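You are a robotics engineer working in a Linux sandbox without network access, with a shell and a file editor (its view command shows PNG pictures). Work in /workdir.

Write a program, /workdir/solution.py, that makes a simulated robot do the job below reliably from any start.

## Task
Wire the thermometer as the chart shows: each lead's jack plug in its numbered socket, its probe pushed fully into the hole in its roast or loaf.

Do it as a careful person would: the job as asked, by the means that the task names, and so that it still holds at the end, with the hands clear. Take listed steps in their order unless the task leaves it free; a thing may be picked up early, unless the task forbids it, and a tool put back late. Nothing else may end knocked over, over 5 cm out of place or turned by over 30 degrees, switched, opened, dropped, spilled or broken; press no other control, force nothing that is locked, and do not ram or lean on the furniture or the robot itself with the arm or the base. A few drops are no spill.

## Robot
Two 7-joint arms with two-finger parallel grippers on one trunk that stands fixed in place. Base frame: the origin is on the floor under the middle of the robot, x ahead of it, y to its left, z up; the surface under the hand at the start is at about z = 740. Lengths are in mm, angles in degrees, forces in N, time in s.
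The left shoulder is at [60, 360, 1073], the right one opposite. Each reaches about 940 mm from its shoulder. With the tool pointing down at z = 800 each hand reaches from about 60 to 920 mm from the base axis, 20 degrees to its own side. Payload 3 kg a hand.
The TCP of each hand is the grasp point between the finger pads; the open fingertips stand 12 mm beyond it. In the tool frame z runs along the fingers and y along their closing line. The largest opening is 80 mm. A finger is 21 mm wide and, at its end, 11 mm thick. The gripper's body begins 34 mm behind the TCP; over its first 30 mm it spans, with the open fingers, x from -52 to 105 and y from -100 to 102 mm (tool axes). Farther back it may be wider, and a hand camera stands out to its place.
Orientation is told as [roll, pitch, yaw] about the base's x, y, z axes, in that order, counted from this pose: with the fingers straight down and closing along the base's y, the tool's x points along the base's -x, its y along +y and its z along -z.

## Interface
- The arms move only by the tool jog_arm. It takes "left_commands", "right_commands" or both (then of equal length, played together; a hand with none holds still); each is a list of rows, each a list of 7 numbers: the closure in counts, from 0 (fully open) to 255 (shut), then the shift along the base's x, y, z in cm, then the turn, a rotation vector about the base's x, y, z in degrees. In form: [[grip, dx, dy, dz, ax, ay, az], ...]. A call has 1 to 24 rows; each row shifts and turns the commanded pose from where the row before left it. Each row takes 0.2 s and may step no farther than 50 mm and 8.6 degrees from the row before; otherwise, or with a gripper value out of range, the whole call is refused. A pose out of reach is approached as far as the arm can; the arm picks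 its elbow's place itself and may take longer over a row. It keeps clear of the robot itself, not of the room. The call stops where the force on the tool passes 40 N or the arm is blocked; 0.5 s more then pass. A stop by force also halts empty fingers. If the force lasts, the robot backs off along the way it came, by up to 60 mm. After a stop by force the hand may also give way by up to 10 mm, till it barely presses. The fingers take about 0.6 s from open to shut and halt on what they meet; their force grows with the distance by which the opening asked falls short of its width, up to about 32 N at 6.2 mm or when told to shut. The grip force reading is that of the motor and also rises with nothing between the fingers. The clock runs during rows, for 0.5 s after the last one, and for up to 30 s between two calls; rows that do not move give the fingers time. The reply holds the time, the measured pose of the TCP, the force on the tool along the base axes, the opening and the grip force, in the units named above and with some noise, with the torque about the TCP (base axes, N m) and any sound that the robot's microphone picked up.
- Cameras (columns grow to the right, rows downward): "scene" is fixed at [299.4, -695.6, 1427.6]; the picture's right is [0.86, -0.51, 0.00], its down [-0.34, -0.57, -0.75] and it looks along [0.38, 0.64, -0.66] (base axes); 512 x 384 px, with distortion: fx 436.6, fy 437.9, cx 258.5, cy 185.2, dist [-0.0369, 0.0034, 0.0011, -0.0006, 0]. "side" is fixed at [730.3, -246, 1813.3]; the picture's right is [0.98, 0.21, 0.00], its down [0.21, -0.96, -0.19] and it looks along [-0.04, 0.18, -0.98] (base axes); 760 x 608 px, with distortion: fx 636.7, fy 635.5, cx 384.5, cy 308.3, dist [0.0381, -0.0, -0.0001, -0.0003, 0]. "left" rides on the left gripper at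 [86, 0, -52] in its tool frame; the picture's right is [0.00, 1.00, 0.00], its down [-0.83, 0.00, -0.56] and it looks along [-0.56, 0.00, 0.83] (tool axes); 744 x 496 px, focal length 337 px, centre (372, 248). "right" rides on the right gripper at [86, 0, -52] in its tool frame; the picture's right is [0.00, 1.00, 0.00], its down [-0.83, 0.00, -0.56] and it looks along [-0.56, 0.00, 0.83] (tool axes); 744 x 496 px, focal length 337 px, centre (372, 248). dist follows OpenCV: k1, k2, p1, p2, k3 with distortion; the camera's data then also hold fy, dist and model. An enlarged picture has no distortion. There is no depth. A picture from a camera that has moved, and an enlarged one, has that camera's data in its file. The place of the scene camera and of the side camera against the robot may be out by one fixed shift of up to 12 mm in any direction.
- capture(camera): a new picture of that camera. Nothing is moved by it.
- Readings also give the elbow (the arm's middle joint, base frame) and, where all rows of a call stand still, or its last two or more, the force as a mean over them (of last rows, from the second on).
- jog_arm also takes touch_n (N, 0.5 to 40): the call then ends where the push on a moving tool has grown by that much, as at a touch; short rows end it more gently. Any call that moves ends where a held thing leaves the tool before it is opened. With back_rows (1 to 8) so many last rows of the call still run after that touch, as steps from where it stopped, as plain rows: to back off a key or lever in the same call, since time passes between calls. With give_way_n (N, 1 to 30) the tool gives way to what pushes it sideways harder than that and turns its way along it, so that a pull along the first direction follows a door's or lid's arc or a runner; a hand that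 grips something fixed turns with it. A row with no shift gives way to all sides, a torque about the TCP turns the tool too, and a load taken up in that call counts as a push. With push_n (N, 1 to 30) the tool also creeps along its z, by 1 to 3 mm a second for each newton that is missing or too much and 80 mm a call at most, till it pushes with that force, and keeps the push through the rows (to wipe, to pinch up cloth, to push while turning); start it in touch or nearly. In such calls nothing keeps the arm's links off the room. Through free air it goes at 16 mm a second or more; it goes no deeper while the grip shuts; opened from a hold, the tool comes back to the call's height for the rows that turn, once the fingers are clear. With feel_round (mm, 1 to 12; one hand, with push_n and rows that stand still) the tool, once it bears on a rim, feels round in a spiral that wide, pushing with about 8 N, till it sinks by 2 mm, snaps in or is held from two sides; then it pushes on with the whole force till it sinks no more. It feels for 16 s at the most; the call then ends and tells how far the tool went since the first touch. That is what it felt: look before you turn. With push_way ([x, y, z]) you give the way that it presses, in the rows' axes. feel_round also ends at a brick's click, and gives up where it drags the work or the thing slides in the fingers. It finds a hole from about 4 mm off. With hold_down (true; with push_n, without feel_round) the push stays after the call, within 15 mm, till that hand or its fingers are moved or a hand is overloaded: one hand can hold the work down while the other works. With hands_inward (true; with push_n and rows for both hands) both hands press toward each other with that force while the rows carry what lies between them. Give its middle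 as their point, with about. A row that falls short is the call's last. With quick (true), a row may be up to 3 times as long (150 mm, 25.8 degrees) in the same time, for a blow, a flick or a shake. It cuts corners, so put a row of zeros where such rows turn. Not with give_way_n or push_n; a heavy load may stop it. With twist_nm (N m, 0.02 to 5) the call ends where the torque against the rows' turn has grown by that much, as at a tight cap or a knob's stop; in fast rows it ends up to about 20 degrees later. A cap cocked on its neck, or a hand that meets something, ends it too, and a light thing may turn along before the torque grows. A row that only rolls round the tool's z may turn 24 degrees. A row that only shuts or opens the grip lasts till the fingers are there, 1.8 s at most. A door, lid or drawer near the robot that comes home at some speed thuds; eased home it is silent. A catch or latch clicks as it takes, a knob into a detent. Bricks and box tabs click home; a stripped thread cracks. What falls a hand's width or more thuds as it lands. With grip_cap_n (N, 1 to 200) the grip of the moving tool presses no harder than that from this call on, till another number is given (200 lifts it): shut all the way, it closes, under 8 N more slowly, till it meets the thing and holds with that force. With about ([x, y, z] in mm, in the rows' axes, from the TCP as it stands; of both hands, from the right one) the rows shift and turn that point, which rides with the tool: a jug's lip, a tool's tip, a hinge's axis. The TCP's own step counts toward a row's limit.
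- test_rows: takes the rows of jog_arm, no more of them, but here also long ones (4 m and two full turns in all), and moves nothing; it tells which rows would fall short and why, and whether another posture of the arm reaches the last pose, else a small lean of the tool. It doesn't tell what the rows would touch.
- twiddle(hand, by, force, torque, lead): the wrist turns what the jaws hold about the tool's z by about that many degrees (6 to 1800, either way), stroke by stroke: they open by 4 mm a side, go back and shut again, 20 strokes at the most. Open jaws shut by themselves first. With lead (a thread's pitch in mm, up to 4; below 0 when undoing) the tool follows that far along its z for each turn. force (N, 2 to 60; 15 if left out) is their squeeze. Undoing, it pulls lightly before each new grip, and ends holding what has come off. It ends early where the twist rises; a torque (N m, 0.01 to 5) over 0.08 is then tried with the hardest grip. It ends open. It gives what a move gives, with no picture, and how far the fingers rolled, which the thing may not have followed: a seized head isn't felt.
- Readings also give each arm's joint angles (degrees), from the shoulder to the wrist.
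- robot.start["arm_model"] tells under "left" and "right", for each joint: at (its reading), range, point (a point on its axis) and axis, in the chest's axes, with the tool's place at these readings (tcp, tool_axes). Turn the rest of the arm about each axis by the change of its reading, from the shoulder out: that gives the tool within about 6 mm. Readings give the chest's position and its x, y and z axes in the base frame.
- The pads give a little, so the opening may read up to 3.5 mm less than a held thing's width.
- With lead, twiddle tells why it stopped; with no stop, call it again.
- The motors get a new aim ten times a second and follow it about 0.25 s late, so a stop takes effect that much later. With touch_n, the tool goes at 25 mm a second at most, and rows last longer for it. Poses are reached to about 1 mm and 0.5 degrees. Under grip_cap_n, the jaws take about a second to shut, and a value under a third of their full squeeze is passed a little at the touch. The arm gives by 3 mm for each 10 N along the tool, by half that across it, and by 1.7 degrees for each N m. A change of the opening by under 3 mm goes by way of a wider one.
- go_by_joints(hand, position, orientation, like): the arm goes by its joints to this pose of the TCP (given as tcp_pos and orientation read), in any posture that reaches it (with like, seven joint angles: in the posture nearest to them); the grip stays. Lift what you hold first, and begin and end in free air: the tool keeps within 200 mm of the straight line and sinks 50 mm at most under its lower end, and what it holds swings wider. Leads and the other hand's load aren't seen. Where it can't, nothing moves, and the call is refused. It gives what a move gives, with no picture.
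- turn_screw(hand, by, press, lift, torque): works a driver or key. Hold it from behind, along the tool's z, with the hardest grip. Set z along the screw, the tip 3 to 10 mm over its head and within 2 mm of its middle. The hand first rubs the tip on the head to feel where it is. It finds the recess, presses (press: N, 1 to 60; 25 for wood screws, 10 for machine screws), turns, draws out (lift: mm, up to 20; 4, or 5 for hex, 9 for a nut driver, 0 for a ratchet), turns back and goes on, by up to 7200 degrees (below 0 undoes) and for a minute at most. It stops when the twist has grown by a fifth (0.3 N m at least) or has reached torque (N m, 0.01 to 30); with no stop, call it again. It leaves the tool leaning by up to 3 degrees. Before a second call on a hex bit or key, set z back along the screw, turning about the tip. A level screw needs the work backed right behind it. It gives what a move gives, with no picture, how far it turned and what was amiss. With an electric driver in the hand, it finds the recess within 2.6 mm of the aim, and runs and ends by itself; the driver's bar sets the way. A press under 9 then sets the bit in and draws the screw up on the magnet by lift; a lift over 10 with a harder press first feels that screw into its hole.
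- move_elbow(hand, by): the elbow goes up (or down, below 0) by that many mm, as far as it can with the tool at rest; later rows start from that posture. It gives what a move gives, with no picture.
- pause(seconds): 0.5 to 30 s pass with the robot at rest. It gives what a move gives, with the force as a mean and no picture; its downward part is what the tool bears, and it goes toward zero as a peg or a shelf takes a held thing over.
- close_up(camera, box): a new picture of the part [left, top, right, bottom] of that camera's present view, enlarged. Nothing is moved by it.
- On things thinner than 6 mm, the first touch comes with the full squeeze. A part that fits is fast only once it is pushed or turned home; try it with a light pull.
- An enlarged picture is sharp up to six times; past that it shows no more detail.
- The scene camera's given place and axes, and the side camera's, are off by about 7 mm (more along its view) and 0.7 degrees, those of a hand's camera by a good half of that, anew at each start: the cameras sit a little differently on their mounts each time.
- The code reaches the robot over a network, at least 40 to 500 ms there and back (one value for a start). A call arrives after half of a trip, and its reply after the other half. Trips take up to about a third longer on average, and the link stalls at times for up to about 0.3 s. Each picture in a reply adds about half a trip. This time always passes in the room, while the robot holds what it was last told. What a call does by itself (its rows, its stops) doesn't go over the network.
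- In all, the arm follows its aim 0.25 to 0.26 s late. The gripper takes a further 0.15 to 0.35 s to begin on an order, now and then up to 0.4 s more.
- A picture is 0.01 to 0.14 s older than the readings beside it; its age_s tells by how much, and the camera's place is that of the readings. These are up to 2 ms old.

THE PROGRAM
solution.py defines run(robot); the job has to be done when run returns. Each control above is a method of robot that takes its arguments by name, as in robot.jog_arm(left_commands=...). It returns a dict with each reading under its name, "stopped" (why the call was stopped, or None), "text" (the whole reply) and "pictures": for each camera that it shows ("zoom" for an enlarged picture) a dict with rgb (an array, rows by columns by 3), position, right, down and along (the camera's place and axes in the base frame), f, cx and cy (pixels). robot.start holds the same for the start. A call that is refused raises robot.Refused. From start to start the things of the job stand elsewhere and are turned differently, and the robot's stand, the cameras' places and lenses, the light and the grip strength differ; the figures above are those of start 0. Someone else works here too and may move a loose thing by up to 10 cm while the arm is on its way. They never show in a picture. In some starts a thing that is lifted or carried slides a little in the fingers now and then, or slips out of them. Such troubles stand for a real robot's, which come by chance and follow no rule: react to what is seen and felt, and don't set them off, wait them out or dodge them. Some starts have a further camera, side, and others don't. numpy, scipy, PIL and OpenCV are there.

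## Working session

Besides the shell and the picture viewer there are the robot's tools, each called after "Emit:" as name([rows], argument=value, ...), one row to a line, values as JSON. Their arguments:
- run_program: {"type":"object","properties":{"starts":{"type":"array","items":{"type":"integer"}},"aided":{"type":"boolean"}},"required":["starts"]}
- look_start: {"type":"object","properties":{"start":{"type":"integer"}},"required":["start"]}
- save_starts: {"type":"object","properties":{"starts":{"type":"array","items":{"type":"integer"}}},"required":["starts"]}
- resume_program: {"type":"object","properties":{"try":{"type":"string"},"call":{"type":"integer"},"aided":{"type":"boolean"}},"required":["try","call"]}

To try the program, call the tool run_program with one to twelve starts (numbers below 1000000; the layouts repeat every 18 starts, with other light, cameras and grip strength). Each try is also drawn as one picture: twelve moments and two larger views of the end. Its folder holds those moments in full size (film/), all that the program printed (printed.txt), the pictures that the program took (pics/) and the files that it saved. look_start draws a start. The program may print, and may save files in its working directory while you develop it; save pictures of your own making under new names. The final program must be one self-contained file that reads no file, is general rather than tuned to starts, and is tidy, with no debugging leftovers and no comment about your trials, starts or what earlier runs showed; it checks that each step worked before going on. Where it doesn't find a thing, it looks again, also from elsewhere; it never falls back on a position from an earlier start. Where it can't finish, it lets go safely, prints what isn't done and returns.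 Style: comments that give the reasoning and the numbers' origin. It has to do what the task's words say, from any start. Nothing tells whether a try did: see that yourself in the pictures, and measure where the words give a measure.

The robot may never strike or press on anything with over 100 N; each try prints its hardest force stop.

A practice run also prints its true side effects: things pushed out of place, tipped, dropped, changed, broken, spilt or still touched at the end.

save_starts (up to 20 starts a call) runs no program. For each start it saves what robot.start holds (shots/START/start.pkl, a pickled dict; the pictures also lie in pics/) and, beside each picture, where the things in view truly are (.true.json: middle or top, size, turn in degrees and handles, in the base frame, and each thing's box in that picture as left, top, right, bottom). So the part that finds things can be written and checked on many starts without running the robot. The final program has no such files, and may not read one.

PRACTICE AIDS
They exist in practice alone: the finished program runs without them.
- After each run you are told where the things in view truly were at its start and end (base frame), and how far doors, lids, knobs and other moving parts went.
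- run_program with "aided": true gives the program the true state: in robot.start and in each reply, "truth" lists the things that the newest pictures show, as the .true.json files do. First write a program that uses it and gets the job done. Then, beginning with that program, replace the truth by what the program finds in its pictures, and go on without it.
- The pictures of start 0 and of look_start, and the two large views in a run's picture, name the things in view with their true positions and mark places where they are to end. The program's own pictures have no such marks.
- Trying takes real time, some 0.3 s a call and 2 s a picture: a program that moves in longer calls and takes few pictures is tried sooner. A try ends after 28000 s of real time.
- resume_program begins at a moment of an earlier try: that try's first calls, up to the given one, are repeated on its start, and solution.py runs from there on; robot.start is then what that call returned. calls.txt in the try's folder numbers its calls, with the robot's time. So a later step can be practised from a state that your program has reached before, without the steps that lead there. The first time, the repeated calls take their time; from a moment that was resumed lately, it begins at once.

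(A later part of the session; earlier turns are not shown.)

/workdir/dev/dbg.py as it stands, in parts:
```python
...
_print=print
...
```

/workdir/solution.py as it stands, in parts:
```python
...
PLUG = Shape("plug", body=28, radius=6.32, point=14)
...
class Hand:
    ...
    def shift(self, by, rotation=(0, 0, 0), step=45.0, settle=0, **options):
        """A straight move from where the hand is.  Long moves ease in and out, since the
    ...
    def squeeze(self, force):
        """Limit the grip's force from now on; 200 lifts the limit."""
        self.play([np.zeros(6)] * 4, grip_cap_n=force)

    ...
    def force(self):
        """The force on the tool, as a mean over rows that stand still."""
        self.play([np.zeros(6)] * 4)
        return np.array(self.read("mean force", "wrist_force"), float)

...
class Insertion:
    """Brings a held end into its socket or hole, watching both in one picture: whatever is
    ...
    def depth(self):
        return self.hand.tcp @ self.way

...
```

```bash
cd /workdir && sed -n 1,110p solution.py
```

```text
"""Wire a four-probe thermometer as its chart shows.

For every lead the jack plug goes into its numbered socket, then the probe into the hole of
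its roast.  All is seen with the two hand cameras.  Lengths are in mm, angles in degrees,
forces in N; positions are in the base frame unless a name or comment says otherwise.
"""
import contextlib
import itertools

import cv2
import numpy as np
from scipy.optimize import least_squares, linear_sum_assignment
from scipy.spatial import KDTree
from scipy.spatial.transform import Rotation

TABLE = 740.0                                   # height of the table top, as given
UP = np.array([0.0, 0.0, 1.0])
HANDS = ("left", "right")
SIDE = {"left": 1, "right": -1}

# The hand camera in the tool frame, as given; the columns are right, down and along.
CAMERA_AT = np.array([86.0, 0.0, -52.0])
CAMERA_AXES = np.array([[0, 1, 0], [-0.8272, 0, -0.5619], [-0.5619, 0, 0.8272]]).T
PICTURE, FOCAL = np.array([744.0, 496.0]), 337.0
FINGERS_DOWN = np.diag([-1.0, 1.0, -1.0])       # the tool's axes at orientation [0, 0, 0]


class Trouble(Exception):
    """A step did not work; the caller looks again and tries anew."""


class NotThere(Trouble):
    """An end is not where it was seen from afar."""


class Slipped(Trouble):
    """An end has left the fingers."""


class Awkward(Trouble):
    """An end can't be taken the way it lies."""


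# ------------------------------------------------------------------------------ geometry

def unit(v):
    return v / np.linalg.norm(v, axis=-1, keepdims=True)


def turn(vector):
    """Rotation matrix of a rotation vector in degrees."""
    return Rotation.from_rotvec(np.array(vector, float), degrees=True).as_matrix()


def turn_between(a, b):
    """Rotation vector (degrees, base axes) that takes orientation a to b."""
    return Rotation.from_matrix(b @ a.T).as_rotvec(degrees=True)


def frame(yaw, nose_up=0.0, roll=0.0):
    """Axes of a thing whose x points along `yaw` and rises by `nose_up`."""
    return Rotation.from_euler("xyz", [roll, -nose_up, yaw], degrees=True).as_matrix()


def heading(v):
    return np.degrees(np.arctan2(v[1], v[0]))


def wrap(angle):
    return (angle + 180) % 360 - 180


def grid(*values):
    return np.array(list(itertools.product(*values)), float)


def sample(image, uv):
    """Bilinear values of an image at an array of pixel positions."""
    flat = uv.reshape(-1, 2).astype(np.float32)
    count = len(flat)
    flat = np.resize(flat, (-(-count // 256), 256, 2))      # remap wants a 2-D grid
    values = cv2.remap(image, flat, None, cv2.INTER_LINEAR, borderMode=cv2.BORDER_REPLICATE)
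    return values.reshape((-1,) + image.shape[2:])[:count].reshape(uv.shape[:-1] + image.shape[2:])


def blur(image, sigma):
    return cv2.GaussianBlur(image.astype(np.float32), (0, 0), sigma)


class View:
    """A hand camera's picture with the pose of the camera and of its tool.

    `mount` is the camera's error on its mount: a shift in the tool frame and a turn."""

    def __init__(self, picture, mount):
        self.rgb = np.ascontiguousarray(picture["rgb"])
        self.f = float(picture["f"])
        self.centre = np.array([picture["cx"], picture["cy"]]) - 0.5    # as a pixel index
        given = np.column_stack([picture[k] for k in ("right", "down", "along")])
        self.tool = Rotation.from_matrix(given @ CAMERA_AXES.T).as_matrix()
        self.tcp = np.array(picture["position"]) - self.tool @ CAMERA_AT
        self.eye = self.tcp + self.tool @ (CAMERA_AT + mount[:3])
        self.axes = self.tool @ CAMERA_AXES @ turn(mount[3:])

    def project(self, points):
        local = (points - self.eye) @ self.axes
        return self.centre + self.f * local[..., :2] / np.maximum(local[..., 2:], 1.0)

    def ray(self, uv):
        flat = (np.asarray(uv, float) - self.centre) / self.f
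```

```bash
cd /workdir && sed -n 1110,1400p solution.py
```

```text
def tipped(held, angle):
    """The held end after the hand has leant back by `angle` about the pads."""
    centre, rotation = pad_centre(held), turn([0, angle, 0])
    return held.posed(centre + rotation @ (held.at - centre), rotation @ held.axes)


class Insertion:
    """Brings a held end into its socket or hole, watching both in one picture: whatever is
    wrong with the camera's pose then shifts them alike.

    A subclass gives the `marks` of the mouth and the `least_marks` that must show; for the push
    home its `stride`, the grip's `pinch` and the `slack` by which the work may retreat; and
    `start_in`."""

    def __init__(self, hand, held, target, roll):
        self.hand, self.held, self.target, self.roll = hand, held, target, roll
        self.way = target.axes[:, 0]
        self.rest = hand.force()
        hand.heard = ""

    def depth(self):
        return self.hand.tcp @ self.way

    def end(self):
        return self.held.out_of(self.hand.tcp, self.hand.tool)

    def hidden(self, view):
        """The pixels in which the face does not show."""
        hidden = finger_mask(view, self.hand.opening)
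        fill_hull(hidden, view.project(self.held.out_of(view.tcp, view.tool).place(self.held.shape.corners)))
        return hidden

    def measure(self, reach):
        """The mouth as seen from the point (ahead, left, up) and the turn still to make,
        or None if the mouth does not show."""
        self.held, view = see_held(self.hand, self.held)
        seen, quality, marks = fit_marks(view, self.target, self.marks, (0.5, 5, 5, 0.1), reach, self.hidden(view))
        if quality < 0.5 or marks < self.least_marks:
            return None
        self.target = seen
        tool = holding_pose(self.held, seen, 0, self.roll, entry_tilt(self.held, seen, self.roll))[1]
        return (seen.at - self.held.out_of(view.tcp, view.tool).tip) @ seen.axes, turn_between(view.tool, tool)

    def sight(self, reach):
        """Measure; if the end itself covers the mouth, look over it from lower down."""
        for _ in range(3):
            seen = self.measure(reach)
            if seen is not None:
                return seen
            self.hand.shift(-3 * (self.way + UP), step=2, settle=2, touch_n=4)
            reach = 14
        raise Trouble("its place is not where it was seen")

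    def line_up(self, stages, reach=4):
        """For each stage (gap, below, within) set the point `gap` before the mouth and `below`
        it, to `within` across the way.  Returns the gap reached."""
        mouth, twist = self.sight(reach)
        for gap, below, within in stages:
            for attempt in range(8):
                off, twisted = mouth - [gap, 0, below], np.linalg.norm(twist) > 1.5
                if np.hypot(*off[1:]) < within and abs(off[0]) < 2 and not twisted:
                    break
                off[0] *= abs(off[0]) > 1
                lever = self.hand.tool @ self.held.tip
                self.hand.shift(self.target.axes @ off + lever - turn(twist * twisted) @ lever, twist * twisted,
                                step=2, settle=2, touch_n=4)
                seen = self.measure(4)
                if seen is None and attempt > 0 and not below:
                    return gap      # whenever it is in line it covers the mouth: the rest is felt
                mouth, twist = seen or self.sight(4)
                within *= 1.15      # the joints' play may keep it hunting
            else:
                raise Trouble("it could not be lined up")
        return mouth[0]

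    def feel(self, distance):
        """Creep ahead; whether something was touched.  The stop comes 0.25 s late and the arm
        gives 1 mm for 2.3 N: at 3.5 mm a second the push stays under the 4.5 N that would
        slide a roast in its tin."""
        return bool(self.hand.shift(self.way * distance, step=0.7, touch_n=2.5)["stopped"])

    def enter(self, goal):
        """Feel on toward the depth `goal`.  A rub in the mouth stops the hand like the face
        does, but lets it get on afterwards.  Returns the depth reached."""
        before = -np.inf
        while before + 1.5 < self.depth() < goal - 1.5:
            before = self.depth()
            self.feel(goal - before)
        return self.depth()

    def touching_face(self):
        """The point is on the face: take its depth over into the target, and return the hand's."""
        self.target = Target(self.target.at + self.way * ((self.end().tip - self.target.at) @ self.way), self.target.yaw)
        return self.depth()

    def give_way(self, load, least):
        """Yield to the sideways part of a load, which would add friction, tip the end in the
        fingers or slide the work.  Returns whether there was more of it than `least`."""
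        side = load - self.way * (load @ self.way)
        if np.linalg.norm(side) > least:
            self.hand.shift(np.clip(side / 2.5, -1.2, 1.2), settle=1)
        return np.linalg.norm(side) > least

    def lean_needed(self):
        """How far the hand has to lean back about the pads to push the end home before its
        housing meets the face."""
        self.held = see_held(self.hand, self.held)[0]
        for angle in range(0, 35, 2):
            if room_at_face(tipped(self.held, angle), self.target, self.held.shape.point, self.roll) > 5:
                return angle
        raise Trouble("it is held too near its point")

    def straighten(self, angle):
        """With the point held by the mouth, ease the grip and move the hand so that the end
        lies level and the hand leans back by `angle` more."""
        hand = self.hand
        for _ in range(3):
            if not self.give_way(hand.force() - self.rest, 1.3):
                break
        goal = tipped(self.held, angle)
        tool = holding_pose(goal, self.target, 0, self.roll)[1]
        back = max(0, (self.end().tip - self.target.at) @ self.way) / 2     # the middle of what is inside stays
        position = hand.tcp + hand.tool @ (self.held.tip - back * self.held.way) - tool @ (goal.tip - back * goal.way)
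        hand.squeeze(2)
        hand.go(position, tool, step=3, settle=2)
        self.held = goal

    def push(self, goal):
        """Push on in strides, to the depth `goal` at most; whether the snap was heard."""
        hand, shoves, stride = self.hand, 0, self.stride
        while "snap" not in hand.heard and self.depth() < goal and shoves < 3:
            reply = hand.play([np.r_[self.way * stride / 4, 0, 0, 0]] * 4 + [np.zeros(6)] * 4)
            load = np.array(hand.read("mean force", "wrist_force")) - self.rest
            if "snap" not in hand.heard:
                self.give_way(load, 0.8)
            if load @ self.way < -14 or reply["stopped"]:
                break
            heavy = load @ self.way < -7.5          # from there on a tin or the thermometer slides
            shoves, stride = shoves + heavy, 2 if heavy else self.stride
        return "snap" in hand.heard

    def rock(self, axis):
        """An end that is canted by 3 degrees or more jams short of home.  Rocked about the mouth
        under a push too light to slide the work, it slips on as it passes through the line."""
        steps = [np.r_[0, 0, 0, axis * way] for way in np.repeat((0.9, -0.9, -0.9, 0.9), 6)]
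        self.hand.play(steps, push_n=6, push_way=self.way.tolist(), about=(self.target.at - self.hand.tcp).tolist())

    def push_home(self):
        # At the full lean the camera looks along the end and can't judge its tilt, so that last
        # step is kept short enough to be taken blind.
        angle = self.lean_needed()
        if angle > 14:
            self.straighten(angle - 8)
            angle = self.lean_needed()
        self.straighten(angle)
        self.hand.squeeze(self.pinch)
        goal = (self.hand.tcp + self.target.at - self.end().tip) @ self.way + self.held.shape.point + self.slack
        for axis in (self.target.axes[:, 1], UP):
            if self.push(goal):
                return
            self.rock(axis)
            goal = max(goal, self.depth() + 5)
        self.hand.squeeze(200)
        if not self.push(goal):
            raise Trouble("it did not snap home")

    def regrip(self):
        """An end that has left the fingers may stick in its mouth: take hold of it there."""
        hand, shape = self.hand, self.held.shape
        hand.open_to(open_for(shape.radius) + 2)
        guesses = [self.held.posed(self.target.at - self.way * (shape.body / 2 + outside), self.target.axes)
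                   for outside in range(shape.point - 3, 0, -5)]
        for _ in range(4):
            view = hand.look_at(guesses[0].at, 330)
            hidden = finger_mask(view, hand.opening)
            end, quality = max((fit_end(view, guess, (3, 1.5, 2, 2, 4), 5, hidden) for guess in guesses),
                               key=lambda fit: fit[1])
            if quality < 0.45:
                raise Trouble("it slipped out of the fingers and fell")
            # Gripped as on the table, but a little deeper between the pads.
            off, guesses = end.place(np.array([-GRIPS[shape]["back"], 0, 7.0])) - view.tcp, [end]
            if np.linalg.norm(off) < 2.5:
                break
            hand.shift(off, step=2, settle=2, touch_n=4)
        hand.open_to(0)
        self.held = end.into(view.tcp, view.tool)

    def run(self):
        """Seat the end, or else draw it out again.  Returns the mouth, where it then is."""
        start = self.depth()
        try:
            for begin in (self.start_in, self.regrip, self.regrip):
                try:
                    begin()
                    self.push_home()
                    return Target(self.end().tip - self.way * self.held.shape.point, self.target.yaw)
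                except Slipped:
                    continue
                finally:
                    self.hand.squeeze(200)
            raise Trouble("it keeps slipping out of the fingers")
        except Trouble:
            self.hand.shift(-self.way * max(0, self.depth() - start), step=5, touch_n=12)
            raise


class PlugInsertion(Insertion):
    """`socket` is the place in the row, from 0; `free` are the offsets of the empty sockets."""

    least_marks = 12
    stride, slack = 2, 5
    pinch = 200         # the snap takes 6 to 8 N, and the pads bear only 0.7 N for each N of grip

    def __init__(self, hand, held, target, roll, socket, free):
        super().__init__(hand, held, target, roll)
        self.socket, self.marks = socket, rings(free - SOCKET_OFFSETS[socket])

    def hidden(self, view):
        leads = sum(tint(view.rgb, colour) for colour in COLOURS) > 0.8     # cables and seated plugs
        return super().hidden(view) | leads

    def check_socket(self):
        """All rings look alike and the thermometer may have been moved, so count along the row."""
        view = self.hand.look()
        hidden = self.hidden(view)
        scores = [np.prod(fit_marks(view, self.target, rings(SOCKET_OFFSETS - own), (3, 2, 2, 4), 2, hidden)[1:])
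                  for own in SOCKET_OFFSETS]
        if max(scores) > scores[self.socket] + 15:      # a ring in full view has 60 marks
            raise Trouble("it stands before another socket")

    def start_in(self):
        hand = self.hand
        # The pin hides behind the body and depth shows poorly from behind, so the face is
        # felt first, on the ring under the mouth.
        gap = self.line_up([(14, 4.5, 3), (7, 4.5, 1.5)], reach=12)
        self.check_socket()
        if not self.feel(gap + 9):
            raise Trouble("the thermometer's face was not met")
        face = self.touching_face()
        hand.shift(-3 * self.way, settle=1)
        self.line_up([(3, 0, 0.9)])
        # The joints' play shifts the pin by a mm or so at each reversal, as much as the mouth
        # forgives.  After a miss it stays on the ring and is slid over into the mouth, farther
        # each time to take up that play.
        for extra in (0, 0.3, 0.6, 0.6, 0.9, 0.9):
            if self.enter(face + 8) > face + 3:
                self.push(face + 4.5)       # past its tapered nose, so that the mouth holds it
                return
            across = self.target.axes[:, 1:] @ self.sight(4)[0][1:]
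            hand.shift(across + extra * unit(across), step=0.4, settle=3, push_n=2, push_way=self.way.tolist())
        raise Trouble("the pin did not find the socket")


class ProbeInsertion(Insertion):
    marks = HOLE
    least_marks = 26    # a short arc of so small a hole is too easily found in the edges of the fingers
    stride, slack = 5, 26       # the food may slide by 20 mm, till it meets the back of its tin
    pinch = 8           # bears the needle's 3 to 4 N, yet lets it pivot into line between the pads

    def hidden(self, view):
        hidden = super().hidden(view)
        needle = grid((0, PROBE.body / 2 + PROBE.point), (-1.8, 1.8), (-1.5, 1.5))
        fill_hull(hidden, view.project(self.held.out_of(view.tcp, view.tool).place(needle)))
        return hidden

    def stir(self, radius):
        """Circle once with the point under a light push, so that it slips off the mouth's rim."""
        path = np.pad(circle(0, radius, False)[np.r_[0:60:6, 0], 0], ((1, 1), (0, 0))) @ self.target.axes.T
        self.hand.play([np.r_[step, 0, 0, 0] for step in np.diff(path, axis=0)], push_n=3, push_way=self.way.tolist())

    def start_in(self):
        stages, reach = [(18, 3, 2), (7, 0, 0.8)], 12
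        for _ in range(3):
            face = self.line_up(stages, reach) + self.depth()
            # The needle hides the hole by the time it touches, so the last mm or two are felt.
            for radius in (0, 1.2, 2, 3):
                if radius:
                    self.stir(radius)
                if self.enter(face + 18) > face + 10:
                    return
            self.touching_face()
            self.hand.shift(-10 * self.way, step=4, settle=1)
            stages, reach = stages[-1:], 5
        raise Trouble("the needle did not find the hole")


# ------------------------------------------------------------------ getting at the ends

def footprint(at, yaw, radius):
```

```bash
cd /workdir && grep -h -i "snap" runs/0[0-4]*/printed.txt | cut -c1-260 | sed 's/[0-9.-]\+/#/g' | sort | uniq -c | sort -rn | head -20; echo; grep -l -i "snap" runs/00*/printed.txt runs/01*/printed.txt | head -20; ls dev; cat dev/build.sh
```

```text
     58 [#] red plug: it did not snap home
     37 [#] yellow plug: it did not snap home
     32 [#] blue plug: it did not snap home
     20 [#] green plug: it did not snap home
      6 [#] yellow probe: it did not snap home
      4 [#] green probe: it did not snap home
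      2 [#] blue probe: it did not snap home
      1 yaw # F [#  # #] Mpin [# # #] tcp [# # #] [#, #, #] # snap
      1 yaw # F [#  # #] Mpin [  # #  #] tcp [#  # #] [#, #, #] # snap
      1 yaw # F [#  #  #] Mpin [#  #  #] tcp [# # #] [#, #, #] # snap
      1 push F [#  # #] [# # #] # tilt # f # # gap # snap
      1 push F [#  # #] Mpin [ # #   #] tcp [# #  #] [#, #, #] # snap
      1 push F [#   #  #] M [ # # #] sd [# # #] Mpin [#   #  #] tcp [# #  #] [#, #, #] # None snap
      1 pitch # F [#  # #] Mpin [# # #] tcp [#  #  #] [#, #, #] # snap
      1 pitch # F [#  # #] Mpin [# #  #] tcp [# # #] [#, #, #] # snap
      1 pitch # F [#  # #] Mpin [#  # #] tcp [#  # #] [#, #, #] # snap
      1 pitch # F [#  # #] Mpin [ # # #] tcp [#  # #] [#, #, #] # snap
      1 pitch # F [#  # #] Mpin [ # #   #] tcp [#  # #] [#, #, #] # snap
      1 pitch # F [#   # #] Mpin [ # # #] tcp [#  # #] [#, #, #] # snap
      1 [#] red probe: it did not snap home

runs/009_start3/printed.txt
runs/012_start3/printed.txt
runs/017_start3/printed.txt
L.py
ba.py
build.sh
cam.py
dbg.py
drag.py
e1.py
e10.py
e11.py
e12.py
e13.py
e14.py
e15.py
e16.py
e17.py
e2.py
e3.py
e4.py
e5.py
e6.py
e7.py
e8.py
e9.py
final_v1.py
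gs.py
ins.py
ins2.py
lg.sh
lib0.py
lq.sh
mont.py
mounts.pkl
old_g_plan.py
ortho.py
ortho0.py
ps.py
show.py
showlog.py
slide.py
src
sub.py
t1.py
t2.py
t3.py
t4.py
t5.py
t6.py
t7.py
tilt.py
tri.py
truth.py
wander.py
x1.py
x2.py
x3.py
x4.py
x5.py
x6.py
x6g.py
x7.py
x8.py
x9.py
xb.sh
xr.py
xr_gen.py
#!/bin/sh
cd /workdir; cat dev/src/*.py > solution.py; [ "$1" = final ] || cat dev/dbg.py >> solution.py; python3 -m py_compile solution.py && wc -l solution.py
```

```bash
cd /workdir && cat dev/src/e_robot.py; sed -n 1785,1880p solution.py
```

```text
# ----------------------------------------------------------------------------- the robot

def tool_pose(yaw, lean, roll=0.0):
    """The tool's axes with the fingers leaning ahead by `lean` toward the heading `yaw`,
    rolled about that heading.  The camera then looks along the heading from behind."""
    return frame(yaw, 0, roll) @ frame(0, lean) @ FINGERS_DOWN


class Hand:
    """One arm with its gripper and camera."""

    def __init__(self, robot, name, latest):
        self.robot, self.name, self.latest = robot, name, latest
        self.mount = np.zeros(6)
        self.grip = self.counts(self.opening)
        self.heard = ""             # the sounds since this was last emptied

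    def read(self, *keys):
        """The first of these readings that the last reply gave."""
        return next(self.latest[f"{self.name}_{key}"] for key in keys if f"{self.name}_{key}" in self.latest)

    @property
    def tcp(self):
        return np.array(self.read("tcp_pos"), float)

    @property
    def tool(self):
        return Rotation.from_euler("xyz", self.read("orientation"), degrees=True).as_matrix() @ FINGERS_DOWN

    @property
    def opening(self):
        return float(self.read("gripper_width"))

    @staticmethod
    def counts(opening):
        return int(np.clip(round(255 * (1 - opening / 80)), 0, 255))

    def play(self, steps, **options):
        """Send steps [dx, dy, dz (mm), turn (degrees)]; the reply of the last call."""
        rows = [[self.grip, *(float(v) / 10 for v in s[:3]), *map(float, s[3:])] for s in steps]
        for first in range(0, len(rows), 24):
            try:
                reply = self.robot.jog_arm(**{self.name + "_commands": rows[first:first + 24]}, **options)
            except self.robot.Refused as refusal:
                raise Trouble(f"a move was refused ({refusal})")
            self.latest.pop(f"{self.name}_mean force", None)
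            self.latest.update(reply)
            self.heard += str(reply.get("heard") or "")
            if "left the tool" in (reply["stopped"] or "") and self.grip == self.counts(0):
                raise Slipped("it slipped out of the fingers")
            if reply["stopped"]:
                break
        return reply

    def shift(self, by, rotation=(0, 0, 0), step=45.0, settle=0, **options):
        """A straight move from where the hand is.  Long moves ease in and out, since the
        arm lags behind its aim and would otherwise still be swinging at the end."""
        whole = np.r_[by, rotation].astype(float)
        rows = max(np.linalg.norm(whole[:3]) / step, np.linalg.norm(whole[3:]) / min(8.0, step / 3), 1e-6)
        if rows <= 1 or step < 5:
            shares = np.ones(int(np.ceil(rows)))
        else:
            shares = np.r_[0.5, np.ones(int(np.ceil(rows - 1))), 0.5, 0.2]
        steps = np.outer(shares / shares.sum(), whole)
        return self.play(list(steps) + [np.zeros(6)] * settle, **options)

    def go(self, position, tool=None, **options):
        rotation = (0, 0, 0) if tool is None else turn_between(self.tool, tool)
        return self.shift(position - self.tcp, rotation, **options)

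    def open_to(self, opening, **options):
        self.grip = self.counts(opening)
        return self.play([np.zeros(6)] * 2, **options)

    def squeeze(self, force):
        """Limit the grip's force from now on; 200 lifts the limit."""
        self.play([np.zeros(6)] * 4, grip_cap_n=force)

    def picture(self, box=None):
        if box is None:
            reply = self.robot.capture(camera=self.name)
        else:
            reply = self.robot.close_up(camera=self.name, box=[int(round(v)) for v in box])
        self.heard += str(reply.get("heard") or "")
        return next(iter(reply["pictures"].values()))

    def look(self, box=None):
        return View(self.picture(box), self.mount)

    def look_at(self, point, width):
        """An enlarged picture, `width` pixels of the whole one wide, about a point."""
        local = ((point - self.tcp) @ self.tool - CAMERA_AT - self.mount[:3]) @ CAMERA_AXES
        size = np.array([width, width * PICTURE[1] / PICTURE[0]])
        corner = np.clip(PICTURE / 2 + FOCAL * local[:2] / local[2] - size / 2, 0, PICTURE - size)
        return self.look([*corner, *(corner + size)])

    def aim_camera(self, eye, lean):
        tool = tool_pose(0, lean)
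        self.go(np.array(eye, float) - tool @ CAMERA_AT, tool, settle=1)

    def force(self):
        """The force on the tool, as a mean over rows that stand still."""
        self.play([np.zeros(6)] * 4)
        return np.array(self.read("mean force", "wrist_force"), float)

    def reaches(self, poses):
        """Whether the arm can go through these poses from where it is."""
        path = [(self.tcp, self.tool)] + poses
        rows = [[self.grip, *map(float, (b - a) / 10), *map(float, turn_between(ra, rb))]
                for (a, ra), (b, rb) in zip(path, path[1:])]
        try:
            reply = self.robot.test_rows(**{self.name + "_commands": rows})
        except self.robot.Refused:
            return False
        return f"{self.name} hand would fall short" not in reply
        hand = self.hands_for(pose[0][1])[0]
        self.make_way(hand, [pose])
        rake(hand, pose, distance)
        self.awkward.discard(end.key)

    def move(self, end, moves):
        self.relaid[end.key] += 1
        for _, radius, path in moves:
            for hand in self.hands_for(end.at[1]):
                if hand.reaches(from_above(*path[0]) + path[1:]):
                    self.missed.append(path[0][0])
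                    self.make_way(hand, path)
                    lay_aside(hand, end.colour, radius, path)
                    return self.awkward.discard(end.key)
        raise Trouble(f"no hand can lay the {end} aside")

    def seat(self, end):
        target, (tcp, tool) = self.target(*end.key), grasp_pose(end)
        held = end.into(tcp, tool)
        try:
            for hand, roll in itertools.product(self.hands_for(end.at[1]), self.rolls(held, target)):
                home = holding_pose(held, target, -end.shape.point - 8, roll)
                path = from_above(tcp, tool) + self.carry_path((tcp, tool), held, target, roll) + [home]
                if hand.reaches(path):
                    break
            else:
                raise Awkward("no hand reaches both it and its place")
            self.make_way(hand, path)
            held = grasp(hand, end)
        except Awkward:
            self.awkward.add(end.key)
            raise
        except NotThere:
            self.doubted.append(end)
            raise

        trail = [(hand.tcp, hand.tool), (np.r_[hand.tcp[:2], CARRY], hand.tool)]
        try:
            carry(hand, *trail[1])
            held = see_held(hand, held)[0]
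            entry_tilt(held, target, roll)
            for pose in self.carry_path(trail[1], held, target, roll):
                carry(hand, *pose)
                trail.append(pose)
            if end.shape is PLUG:
                mouth = PlugInsertion(hand, held, target, roll, self.socket(end.colour), self.free_sockets()).run()
            else:
                mouth = ProbeInsertion(hand, held, target, roll).run()
        except Trouble:
            if self.effort[end.key] >= 1:       # taken from the same place it would fail alike
                self.awkward.add(end.key)
            if holds(hand, end.shape):
                put_back(hand, trail)
            raise
        hand.open_to(open_for(end.shape.radius) + 2)
        hand.shift(UP * 40 - mouth.axes[:, 0] * 20, step=15)
        self.snapped.add(end.key)
        self.seated.add(end.key)
        shove = (mouth.at - target.at) * [1, 1, 0]
        if np.linalg.norm(shove) > 5:
            (target if end.shape is PROBE else self.sockets).at += shove
            self.stale = True

    def work(self):
        self.look_round()
        for _ in range(45):             # eight insertions, and room for clearing and for mishaps
            if self.stale:
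                self.look_again()
            choice = self.choose(self.survey())
            if choice is None:
                return
            end, step = choice
            try:
                step()
            except Trouble as trouble:
                print(f"{end}: {trouble}")
                self.effort[end.key] += 1
                self.stale = True
            else:
                self.effort[end.key] += 0.3


def run(robot):
    job = Wiring(robot)
    try:
        job.work()
    except Trouble as trouble:
        print("Stopped:", trouble)
    job.park_both()
    for colour, shape in ENDS:
        if (colour, shape) not in job.seated:
            print(f"Not done: the {colour} {shape.name}")
        elif (colour, shape) in job.unseen:
            print(f"The {colour} {shape.name} snapped home, but does not show in its place now")
    if len(job.seated - job.unseen) == len(ENDS):
        print("All four leads are wired.")
```

```bash
cd /workdir && cat dev/dbg.py | head -120; cat dev/xb.sh; grep -h -i -B3 -A6 " snap" runs/009_start3/printed.txt | cut -c1-220 | head -60
```

```text
# ================= development harness (not part of the final file) =================
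import pickle as _pk, traceback as _tb, sys as _sys
np.set_printoptions(precision=1, suppress=True, linewidth=200)
_LOG=[]; _PICS=[]; _TRUTH={}; _N=[0]; _STATE={}
import re as _re
def _log(*a): _LOG.append(_re.sub(r' +',' ',f"[{_N[0]}] "+" ".join(str(x) for x in a)).replace('[ ','[').replace('. ',' ').replace('.]',']'))
def _caller(k=2):
    names=[f.name for f in _tb.extract_stack()[:-k] if f.name not in('<module>','run','_run','work','w','<lambda>','_run_code','run_path','_run_module_code','_run_module_as_main')]
    return ">".join([n for n in names if n not in ('shift','play','go','seat','look','look_at')][-2:])
class _Proxy:
    def __init__(s,r): s._r=r; s.start=r.start; s.Refused=r.Refused
    def __getattr__(s,n):
        f=getattr(s._r,n)
        def w(**k):
            r=f(**k); _N[0]+=1
            for t in r.get('truth') or []: _TRUTH[t['name']]=t
            if n=='jog_arm':
                h='left' if 'left_commands' in k else 'right'; rows=np.array(k[h+'_commands']); o={a:(np.round(b,1).tolist()) for a,b in k.items() if 'commands' not in a}
                key=_STATE.get('key'); t=_TRUTH.get(key) if 'truth' in r else None
                _log(_caller(),h[0],len(rows),'g',int(rows[0,0]),rows[:,1:4].sum(0)*10,rows[:,4:].sum(0).round().astype(int) if np.abs(rows[:,4:]).sum()>0.5 else '',' '.join(f'{a[:5]}={b}' for a,b in o.items() if a not in('push_way','about')),'->',np.array(r[h+'_tcp_pos']),np.round(r[h+'_orientation']).astype(int),'F',np.array(r.get(h+'_mean force') or r[h+'_wrist_force']),'w',r[h+'_gripper_width'],(r['stopped'] or '').replace('stopped in ','').replace(' (right hand): the force on the tool','').replace(' (left hand): the force on the tool','')[:48],r.get('heard') or '',
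                     *[f"{a}: {b}"[:150] for a,b in r.items() if 'reach' in a],*(['T',np.array(t['centre']).astype(int),t['tilt']] if t else []))
            if n=='test_rows': _log('test',[(a[:5],b[:120]) for a,b in r.items() if 'short' in a])
            return r
        return w
def _keep(view,tag):
    for p in _PICS[-3:]:
        if p['view'] is view: return p
    _PICS.append(dict(view=view,n=_N[0],tag=tag,lines=[])); return _PICS[-1]
_View=View.__init__
def _vi(s,picture,mount):
    _View(s,picture,mount); _keep(s,_caller(2)); 
View.__init__=_vi
_fe=fit_end
def fit_end(view,end,spread,reach,hidden):
    e,q=_fe(view,end,spread,reach,hidden); p=_keep(view,'')
    for c in (e.shape.corners,e.shape.boot): p['lines'].append(cv2.convexHull(view.project(e.place(c)).astype(np.float32))[:,0])
    p['lines'].append(view.project(e.tip)+np.array([[-2,0],[0,2],[2,0],[0,-2]]))
    p.setdefault('fits',[]).append((end.colour,end.shape.name,end.at,end.axes,spread,reach,q))
    t=_TRUTH.get(e.colour+(' jack plug' if e.shape is PLUG else ' probe')); h=e.into(view.tcp,view.tool)
    if 'find' not in _caller(1): _log('  fit',e,e.at,'yaw %.1f up %.1f q %.2f'%(e.yaw,e.nose_up,q),'tool',h.at,'lean %.1f'%np.degrees(np.arcsin(h.way[2])),*(['err',(e.at+e.way*(3 if e.shape is PLUG else 20)-t['centre'])@frame(e.yaw),t['tilt']] if t else []))
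    return e,q
_fc=fit_marks
def fit_marks(view,target,marks,*a):
    t,q,n=_fc(view,target,marks,*a); p=_keep(view,'')
    for k in range(0,len(marks)-59,60): p['lines'].append(view.project(t.at+marks[k:k+60,0]@t.axes.T))
    _log('  circ',t.at,'yaw %.1f q %.2f n %d'%(t.yaw,q,n)); return t,q,n
def _wrap(cls,name,f):
    g=getattr(cls,name)
    def w(s,*a,**k):
        r=g(s,*a,**k); f(s,r,*a); return r
    setattr(cls,name,w)
def _chosen(s,r,layout):
    _log('LOOSE',*[f"{e} {e.at[:2].round()} {e.yaw:.0f} c{layout.cover(e):.0f};" for e in layout.loose],'GONE' if s.snapped-s.seated else '',*[c+k.name for c,k in s.snapped-s.seated])
    if r: _STATE['key']=r[0].colour+(' jack plug' if r[0].shape is PLUG else ' probe'); _log('CHOOSE',r[0])
_wrap(Wiring,'choose',_chosen)
def _pre(cls,name,f):
    g=getattr(cls,name)
    def w(s,*a,**k):
        f(s,*a); return g(s,*a,**k)
    setattr(cls,name,w)
_STEPS=[]
def _step(*a): _log('STEP',*a); _STEPS.append(f"{_N[0]}:{a[0][0]}-{str(a[1]).split()[0][0]}{str(a[1]).split()[1][1]}")
_pre(Wiring,'seat',lambda s,e:_step('seat',e,e.at,'%.0f'%e.yaw,'-'))
_pre(Wiring,'rake',lambda s,e,a,d:_step('rake',e,a[0],'yaw %.0f'%heading(-a[1][:,0]),'%.0f'%d))
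_pre(Wiring,'move',lambda s,e,m:_step('move',e,'cost %.1f r %.1f'%m[0][:2],m[0][2][0][0],m[0][2][1][0],m[0][2][-1][0]))
_wrap(Insertion,'measure',lambda s,r,*a:r and _log('  off',r[0],'twist',r[1]))
_wrap(Wiring,'look_round',lambda s,r:_log('CHART',s.chart,[(h.mount) for h in s.hands.values()],{n:(h.at,round(h.yaw,1)) for n,h in s.holes.items()}))
_cb=cable_beside
def cable_beside(*a):
    r=_cb(*a); r and _log('BESIDE'); return r
_print=print
def print(*a): _log('PRINT',*a); _print(f"[{_N[0]}]",*a)
_run=run
def run(robot):
    try: _run(_Proxy(robot))
    finally:
        _print(' '.join(_STEPS))
        open('log.txt','w').write("\n".join(_LOG)+"\n")
        for p in _PICS:
            v=p.pop('view'); p['jpg']=cv2.imencode('.jpg',v.rgb[:,:,::-1],[cv2.IMWRITE_JPEG_QUALITY,95])[1]; p['cam']={k:x for k,x in v.__dict__.items() if k!='rgb'}
        _pk.dump(_PICS,open('pics.pkl','wb'))
_la=Wiring.look_again
def _look_again(s):
    a=(Target(s.sockets.at,s.sockets.yaw),{n:h.at.copy() for n,h in s.holes.items()},{n:h.yaw for n,h in s.holes.items()})
    try: _la(s)
    finally: _log('AGAIN',len(s.free_sockets()),s.sockets.at-a[0].at,'%.1f'%(s.sockets.yaw-a[0].yaw),*[np.r_[(h.at-a[1][n])[:2],h.yaw-a[2][n]] for n,h in s.holes.items()])
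Wiring.look_again=_look_again
_cs=PlugInsertion.check_socket
def _check(s):
    k=len(_LOG)
    try: _cs(s)
    finally:
        r=[_re.search(r'q (\S+) n (\d+)',l) for l in _LOG[k:] if 'circ' in l]; del _LOG[k:]
        _log('SOCKET',s.socket,[int(float(m[1])*int(m[2])) for m in r])
PlugInsertion.check_socket=_check

_ch0=Wiring.choose
def _capped(s,l):
    if _N[0]>900 or sum('PRINT' in x for x in _LOG)>3: print('CAP'); return None
    return _ch0(s,l)
Wiring.choose=_capped
#!/bin/sh
# xb.sh FILE: library + experiment (defines run) + harness
cd /workdir; cat dev/src/*.py $1 dev/dbg.py > solution.py; python3 -m py_compile solution.py
```

```bash
cd /workdir && cat > dev/x10.py <<'E'

_ph=Insertion.push_home
def _host(s):
    if s.held.shape is PLUG: return _TRUTH.get('grey thermometer')
    return _TRUTH.get({'blue':'pork roast','yellow':'bread loaf','green':'beef roast','red':'meat loaf'}[s.held.colour])
def _gap(s,tag):
    r=s.hand.robot
    r.capture(camera='scene'); r.capture(camera=s.hand.name)
    t=_TRUTH.get(s.held.colour+(' jack plug' if s.held.shape is PLUG else ' probe')); h=_host(s)
    f=(s.hand.force()-s.rest)@s.way
    if t and h:
        a=np.radians(h['yaw']+90); n=np.array([np.cos(a),np.sin(a)])
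        half=60 if s.held.shape is PLUG else h['size'][1]/2
        _print(s.held.colour,s.held.shape.name,tag,'gap %.1f'%((np.array(h['centre'][:2])-t['centre'][:2])@n-half),'F %.1f'%f,'hand %.1f'%s.depth(),t['centre'],h['centre'],s.hand.heard)
    else: _print(s.held.colour,s.held.shape.name,tag,'no truth',bool(t),bool(h))
def _more(s):
    _ph(s)
    _gap(s,'snap ')
    s.hand.squeeze(200)
    for k in range(3):
        s.hand.shift(s.way*1.5,step=0.7,settle=2)
        _gap(s,'more%d'%k)
Insertion.push_home=_more
E
sh dev/xb.sh dev/x10.py; tail -3 solution.py
```

```text
    if _N[0]>900 or sum('PRINT' in x for x in _LOG)>3: print('CAP'); return None
    return _ch0(s,l)
Wiring.choose=_capped
```

Emit:
run_program(starts=[125,116], aided=true)

```text
start 125: the program ran to its end; ended at 1163 s after 693 calls; force stops 1, the hardest at 40 N; side effects: none; picture: runs/047_start125/film.png
truly, at the start (base frame, mm): blue probe lead middle [649.0, 70.0, 742.0]; blue jack plug middle [655.0, 341.0, 746.0], turned 180.0 degrees; blue probe middle [663.0, -225.0, 747.0], turned 8.0 degrees; yellow probe lead middle [550.0, 20.0, 743.0]; yellow jack plug middle [544.0, -251.0, 746.0], turned 180.0 degrees; yellow probe middle [544.0, 316.0, 747.0], turned -1.0 degrees; green probe lead middle [710.0, 69.0, 742.0]; green jack plug middle [725.0, -202.0, 746.0], turned -175.0 degrees; green probe middle [695.0, 364.0, 747.0], turned 2.0 degrees; red probe lead middle [600.0, -70.0, 742.0]; red jack plug middle [539.0, 194.0, 746.0], turned -167.0 degrees; red probe middle [666.0, -359.0, 747.0], turned 12.0 degrees; bread loaf middle [867.0, 193.0, 794.0], turned -92.0 degrees; grey thermometer middle [797.0, 13.0, 804.0], turned -90.0 degrees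; beef roast middle [864.0, 334.0, 786.0], turned -92.0 degrees; roasting tin middle [867.0, 263.0, 749.0], turned -92.0 degrees
truly, at the end (base frame, mm): blue probe lead middle [627.0, -44.0, 759.0]; blue jack plug middle [741.0, 66.0, 788.0], turned -67.0 degrees; blue probe middle [794.0, -172.0, 785.0], turned -89.0 degrees; yellow probe lead middle [622.0, 83.0, 761.0]; yellow jack plug middle [744.0, 28.0, 788.0], turned -89.0 degrees; yellow probe middle [787.0, 197.0, 785.0], turned -92.0 degrees; green probe lead middle [648.0, 152.0, 759.0]; green jack plug middle [745.0, -10.0, 788.0], turned -162.0 degrees; green probe middle [786.0, 337.0, 785.0], turned -92.0 degrees; red probe lead middle [652.0, -141.0, 762.0]; red jack plug middle [747.0, -48.0, 788.0], turned 92.0 degrees; red probe middle [796.0, -313.0, 785.0], turned -89.0 degrees; beef roast middle [868.0, 334.0, 786.0], turned -92.0 degrees; bread loaf middle [876.0, 194.0, 794.0], turned -92.0 degrees; meat loaf middle [883.0, -310.0, 780.0], turned -88.0 degrees; pork roast middle [878.0, -170.0, 782.0], turned -88.0 degrees
737.0, 33.0, 788.0] [798.0, 13.0, 804.0] snap
yellow plug more2 gap 1.0 F -12.7 hand 721.7 [737.0, 33.0, 788.0] [798.0, 13.0, 804.0] snap
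green plug snap  gap 1.0 F -10.4 hand 725.8 [738.0, -7.0, 787.0] [799.0, 13.0, 804.0] snap
green plug more0 gap 1.3 F -11.9 hand 727.9 [739.0, -7.0, 787.0] [800.0, 13.0, 804.0] snap
green plug more1 gap 1.3 F -13.3 hand 728.8 [740.0, -7.0, 787.0] [801.0, 13.0, 804.0] snap
green plug more2 gap 1.7 F -9.5 hand 731.9 [743.0, -8.0, 787.0] [804.0, 13.0, 804.0] snap
red plug snap  gap 1.0 F -5.8 hand 730.5 [745.0, -46.0, 788.0] [804.0, 13.0, 804.0] snap
red plug more0 gap 1.0 F -4.7 hand 729.0 [746.0, -46.0, 788.0] [805.0, 13.0, 804.0] snap
red plug more1 gap 2.1 F -6.5 hand 729.5 [746.0, -47.0, 788.0] [805.0, 13.0, 804.0] snap
red plug more2 gap 1.0 F -7.9 hand 732.4 [747.0, -47.0, 788.0] [805.0, 12.0, 804.0] snap
blue probe snap  gap 2.5 F -7.3 hand 753.5 [788.0, -172.0, 785.0] [873.0, -170.0, 782.0] snap
blue probe more0 gap 2.5 F -7.4 hand 755.0 [790.0, -172.0, 785.0] [875.0, -170.0, 782.0] snap
blue probe more1 gap 2.5 F -5.6 hand 757.5 [792.0, -172.0, 785.0] [877.0, -170.0, 782.0] snap
blue probe more2 gap 1.5 F -5.9 hand 758.7 [793.0, -172.0, 785.0] [877.0, -170.0, 782.0] snap
yellow probe snap  gap 1.5 F -3.8 hand 742.7 [781.0, 196.0, 785.0] [870.0, 194.0, 794.0] snap
yellow probe more0 gap 1.5 F -2.3 hand 746.5 [784.0, 196.0, 785.0] [873.0, 194.0, 794.0] snap
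yellow probe more1 gap 2.5 F -0.8 hand 748.4 [785.0, 196.0, 785.0] [875.0, 194.0, 794.0] snap
yellow probe more2 gap 2.5 F -4.6 hand 749.2 [786.0, 197.0, 785.0] [876.0, 194.0, 794.0] snap
red probe snap  gap 2.1 F -8.1 hand 752.6 [791.0, -313.0, 785.0] [878.0, -310.0, 780.0] snap
red probe more0 gap 2.1 F -7.3 hand 754.4 [793.0, -313.0, 785.0] [880.0, -310.0, 780.0] snap
red probe more1 gap 2.1 F -8.6 hand 754.9 [794.0, -313.0, 785.0] [881.0, -310.0, 780.0] snap
red probe more2 gap 2.1 F -6.2 hand 757.4 [796.0, -313.0, 785.0] [883.0, -310.0, 780.0] snap
green probe snap  gap 3.0 F -2.8 hand 740.0 [782.0, 336.0, 785.0] [865.0, 334.0, 786.0] snap
green probe more0 gap 2.0 F -5.6 hand 740.9 [783.0, 336.0, 785.0] [865.0, 334.0, 786.0] snap
green probe more1 gap 2.0 F -7.0 hand 742.3 [784.0, 336.0, 785.0] [866.0, 334.0, 786.0] snap
green probe more2 gap 2.1 F -7.4 hand 743.1 [786.0, 337.0, 785.0] [868.0, 334.0, 786.0] snap
[693] All four leads are wired.
16:s-bl 87:s-yl 156:m-br 175:r-gl 188:s-gl 280:m-rl 300:m-br 319:s-rl 401:s-br 477:s-yr 543:s-rr 614:r-gr 627:s-gr

start 116: the program ran to its end; ended at 1009 s after 632 calls; force stops 0; side effects: none; picture: runs/047_start116/film.png
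truly, at the start (base frame, mm): blue probe lead middle [647.0, 11.0, 742.0]; blue jack plug middle [650.0, 282.0, 746.0], turned -179.0 degrees; blue probe middle [645.0, -285.0, 747.0], turned -1.0 degrees; yellow probe lead middle [549.0, 6.0, 742.0]; yellow jack plug middle [547.0, -265.0, 746.0], turned 180.0 degrees; yellow probe middle [553.0, 302.0, 747.0], turned -1.0 degrees; green probe lead middle [686.0, -111.0, 742.0]; green jack plug middle [696.0, -382.0, 746.0], turned -176.0 degrees; green probe middle [676.0, 185.0, 747.0], turned 1.0 degrees; red probe lead middle [571.0, -135.0, 742.0]; red jack plug middle [540.0, 134.0, 746.0], turned -85.0 degrees; red probe middle [603.0, -429.0, 747.0], turned 5.0 degrees; pork roast middle [849.0, -227.0, 782.0], turned -84.0 degrees; meat loaf middle [866.0, -365.0, 780.0], turned -84.0 degrees; roasting tin middle [859.0, -296.0, 749.0], turned -84.0 degrees; grey thermometer middle [826.0, -36.0, 804.0], turned -85.0 degrees
truly, at the end (base frame, mm): blue probe lead middle [647.0, -74.0, 762.0]; blue jack plug middle [773.0, 16.0, 788.0], turned 94.0 degrees; blue probe middle [768.0, -235.0, 785.0], turned -84.0 degrees; yellow probe lead middle [638.0, 22.0, 760.0]; yellow jack plug middle [777.0, -22.0, 788.0], turned -87.0 degrees; yellow probe middle [761.0, 158.0, 785.0], turned -120.0 degrees; green probe lead middle [677.0, 88.0, 760.0]; green jack plug middle [780.0, -59.0, 788.0], turned 98.0 degrees; green probe middle [767.0, 297.0, 785.0], turned -95.0 degrees; red probe lead middle [663.0, -206.0, 759.0]; red jack plug middle [784.0, -97.0, 788.0], turned -84.0 degrees; red probe middle [785.0, -374.0, 785.0], turned -93.0 degrees; beef roast middle [848.0, 291.0, 786.0], turned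 -95.0 degrees; bread loaf middle [850.0, 151.0, 794.0], turned -95.0 degrees; pork roast middle [852.0, -226.0, 782.0], turned -84.0 degrees; meat loaf middle [871.0, -365.0, 780.0], turned -84.0 degrees
hand 750.6 [767.0, -19.0, 788.0] [829.0, -35.0, 804.0] snap
yellow plug more2 gap 1.4 F -9.4 hand 751.6 [769.0, -19.0, 788.0] [831.0, -35.0, 804.0] snap
red plug snap  gap 2.1 F -6.3 hand 753.7 [773.0, -95.0, 788.0] [832.0, -35.0, 804.0] snap
red plug more0 gap 0.1 F -5.4 hand 757.1 [775.0, -95.0, 788.0] [832.0, -35.0, 804.0] snap
red plug more1 gap 1.1 F -8.1 hand 757.4 [776.0, -96.0, 788.0] [833.0, -35.0, 804.0] snap
red plug more2 gap 1.1 F -7.2 hand 758.6 [777.0, -96.0, 788.0] [834.0, -35.0, 804.0] snap
green plug snap  gap 1.9 F -8.9 hand 757.6 [776.0, -59.0, 787.0] [836.0, -35.0, 804.0] snap
green plug more0 gap 0.9 F -8.9 hand 759.2 [778.0, -59.0, 787.0] [837.0, -35.0, 804.0] snap
green plug more1 gap 0.9 F -10.8 hand 759.2 [778.0, -59.0, 787.0] [837.0, -35.0, 804.0] snap
green plug more2 gap 0.9 F -10.1 hand 760.9 [780.0, -59.0, 787.0] [839.0, -35.0, 804.0] snap
blue probe snap  gap 2.1 F -5.0 hand 703.1 [765.0, -236.0, 785.0] [849.0, -226.0, 782.0] snap
blue probe more0 gap 2.1 F -6.4 hand 703.4 [765.0, -236.0, 785.0] [849.0, -226.0, 782.0] snap
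blue probe more1 gap 2.1 F -6.9 hand 703.5 [766.0, -236.0, 785.0] [850.0, -226.0, 782.0] snap
blue probe more2 gap 2.0 F -8.2 hand 705.4 [767.0, -235.0, 785.0] [851.0, -226.0, 782.0] snap
red probe snap  gap 1.6 F -5.2 hand 704.6 [781.0, -375.0, 785.0] [867.0, -365.0, 780.0] snap
red probe more0 gap 2.6 F -6.9 hand 704.9 [781.0, -375.0, 785.0] [868.0, -365.0, 780.0] snap
red probe more1 gap 2.6 F -7.6 hand 707.5 [783.0, -375.0, 785.0] [870.0, -365.0, 780.0] snap
red probe more2 gap 2.5 F -8.1 hand 708.3 [784.0, -374.0, 785.0] [871.0, -365.0, 780.0] snap
green probe snap  gap 3.3 F -3.1 hand 709.4 [763.0, 298.0, 785.0] [846.0, 291.0, 786.0] snap
green probe more0 gap 2.3 F -4.2 hand 710.9 [764.0, 298.0, 785.0] [846.0, 291.0, 786.0] snap
green probe more1 gap 2.2 F -7.2 hand 712.2 [765.0, 297.0, 785.0] [847.0, 291.0, 786.0] snap
green probe more2 gap 2.3 F -7.0 hand 713.3 [766.0, 298.0, 785.0] [848.0, 291.0, 786.0] snap
yellow probe snap  gap 3.7 F -3.1 hand 708.8 [756.0, 157.0, 785.0] [847.0, 151.0, 794.0] snap
yellow probe more0 gap 1.8 F -2.5 hand 711.0 [759.0, 158.0, 785.0] [848.0, 151.0, 794.0] snap
yellow probe more1 gap 2.8 F -2.9 hand 711.4 [759.0, 158.0, 785.0] [849.0, 151.0, 794.0] snap
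yellow probe more2 gap 1.8 F -2.7 hand 713.6 [761.0, 158.0, 785.0] [850.0, 151.0, 794.0] snap
[632] All four leads are wired.
16:s-bl 101:s-yl 166:s-rl 248:r-gl 261:s-gl 342:s-br 420:s-rr 485:r-gr 498:s-gr 564:s-yr
```

```bash
cd /workdir && cp dev/final_v1.py solution.py && grep -n "stopped\|passed\|blocked\|force" runs/047_start125/log.txt | grep -v "touch" | cut -c1-260 | head; echo; grep -n "40" runs/047_start125/log.txt | grep -i "N" | grep -i "row" | cut -c1-260 | head
```

```text
35:[32] __init__>force l 4 g 255 [0 0 0] -> [676.3 68.9 792.6] [0 -25 0] F [0.1 0.1 -0.1] w 11.0 T [689 69 783] 90
67:[52] straighten>force l 4 g 255 [0 0 0] -> [715.4 70.3 796.6] [0 -25 0] F [-1.4 0.7 -0.2] w 11.0 T [727 70 788] 90
79:[66] _gap>force l 4 g 255 [0 0 0] -> [720.9 69.7 796.1] [0 -33 0] F [-5.9 -0.6 0.3] w 10.8 T [735 70 788] 91
82:[71] _gap>force l 4 g 255 [0 0 0] -> [722.3 69.5 797.7] [0 -33 0] F [-8.2 0.2 0.9] w 10.8 T [736 70 788] 91
84:[75] _gap>force l 4 g 255 [0 0 0] -> [722.9 69.7 797.1] [0 -33 1] F [-10.9 2.7 1.7] w 10.8 T [736 70 788] 91
86:[79] _gap>force l 4 g 255 [0 0 0] -> [723.4 69.9 797.1] [0 -33 1] F [-12 2.8 2.2] w 10.8 T [737 70 788] 91
110:[102] __init__>force r 4 g 255 [0 0 0] -> [674.7 29.4 791 ] [11 -24 -3] F [0.1 -0.1 -0.1] w 11.2 T [689 33 782] 93
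135:[117] straighten>force r 4 g 255 [0 0 0] -> [714.3 30.9 798.3] [11 -21 -3] F [0.3 2.4 -0.3] w 11.2 T [727 32 788] 90
137:[119] straighten>force r 4 g 255 [0 0 0] -> [714.3 31 798.3] [10 -21 -3] F [-0.2 0.9 -0.2] w 11.2 T [727 32 788] 90
151:[135] _gap>force r 4 g 255 [0 0 0] -> [719.7 30.8 797.2] [12 -31 -5] F [-5.6 -0.9 1 ] w 10.8 T [735 32 788] 91

309:[287] close_at>touch_down l 15 g 222 [0 0 -8.8] touch=3 -> [554.7 132.2 752.5] [0 0 102] F [0.4 -1 0.9] w 9.7 row 11 passed its limit at 40 N (the readings ar T [539 194 747] 90
442:[409] close_at>touch_down r 10 g 188 [0 0 -6] touch=3 -> [676.4 -194.6 754.7] [0 -16 -59] F [0 -0.2 -1 ] w 21.1 row 6 changed by as much as was asked; the comma T [691 -221 748] 90
```

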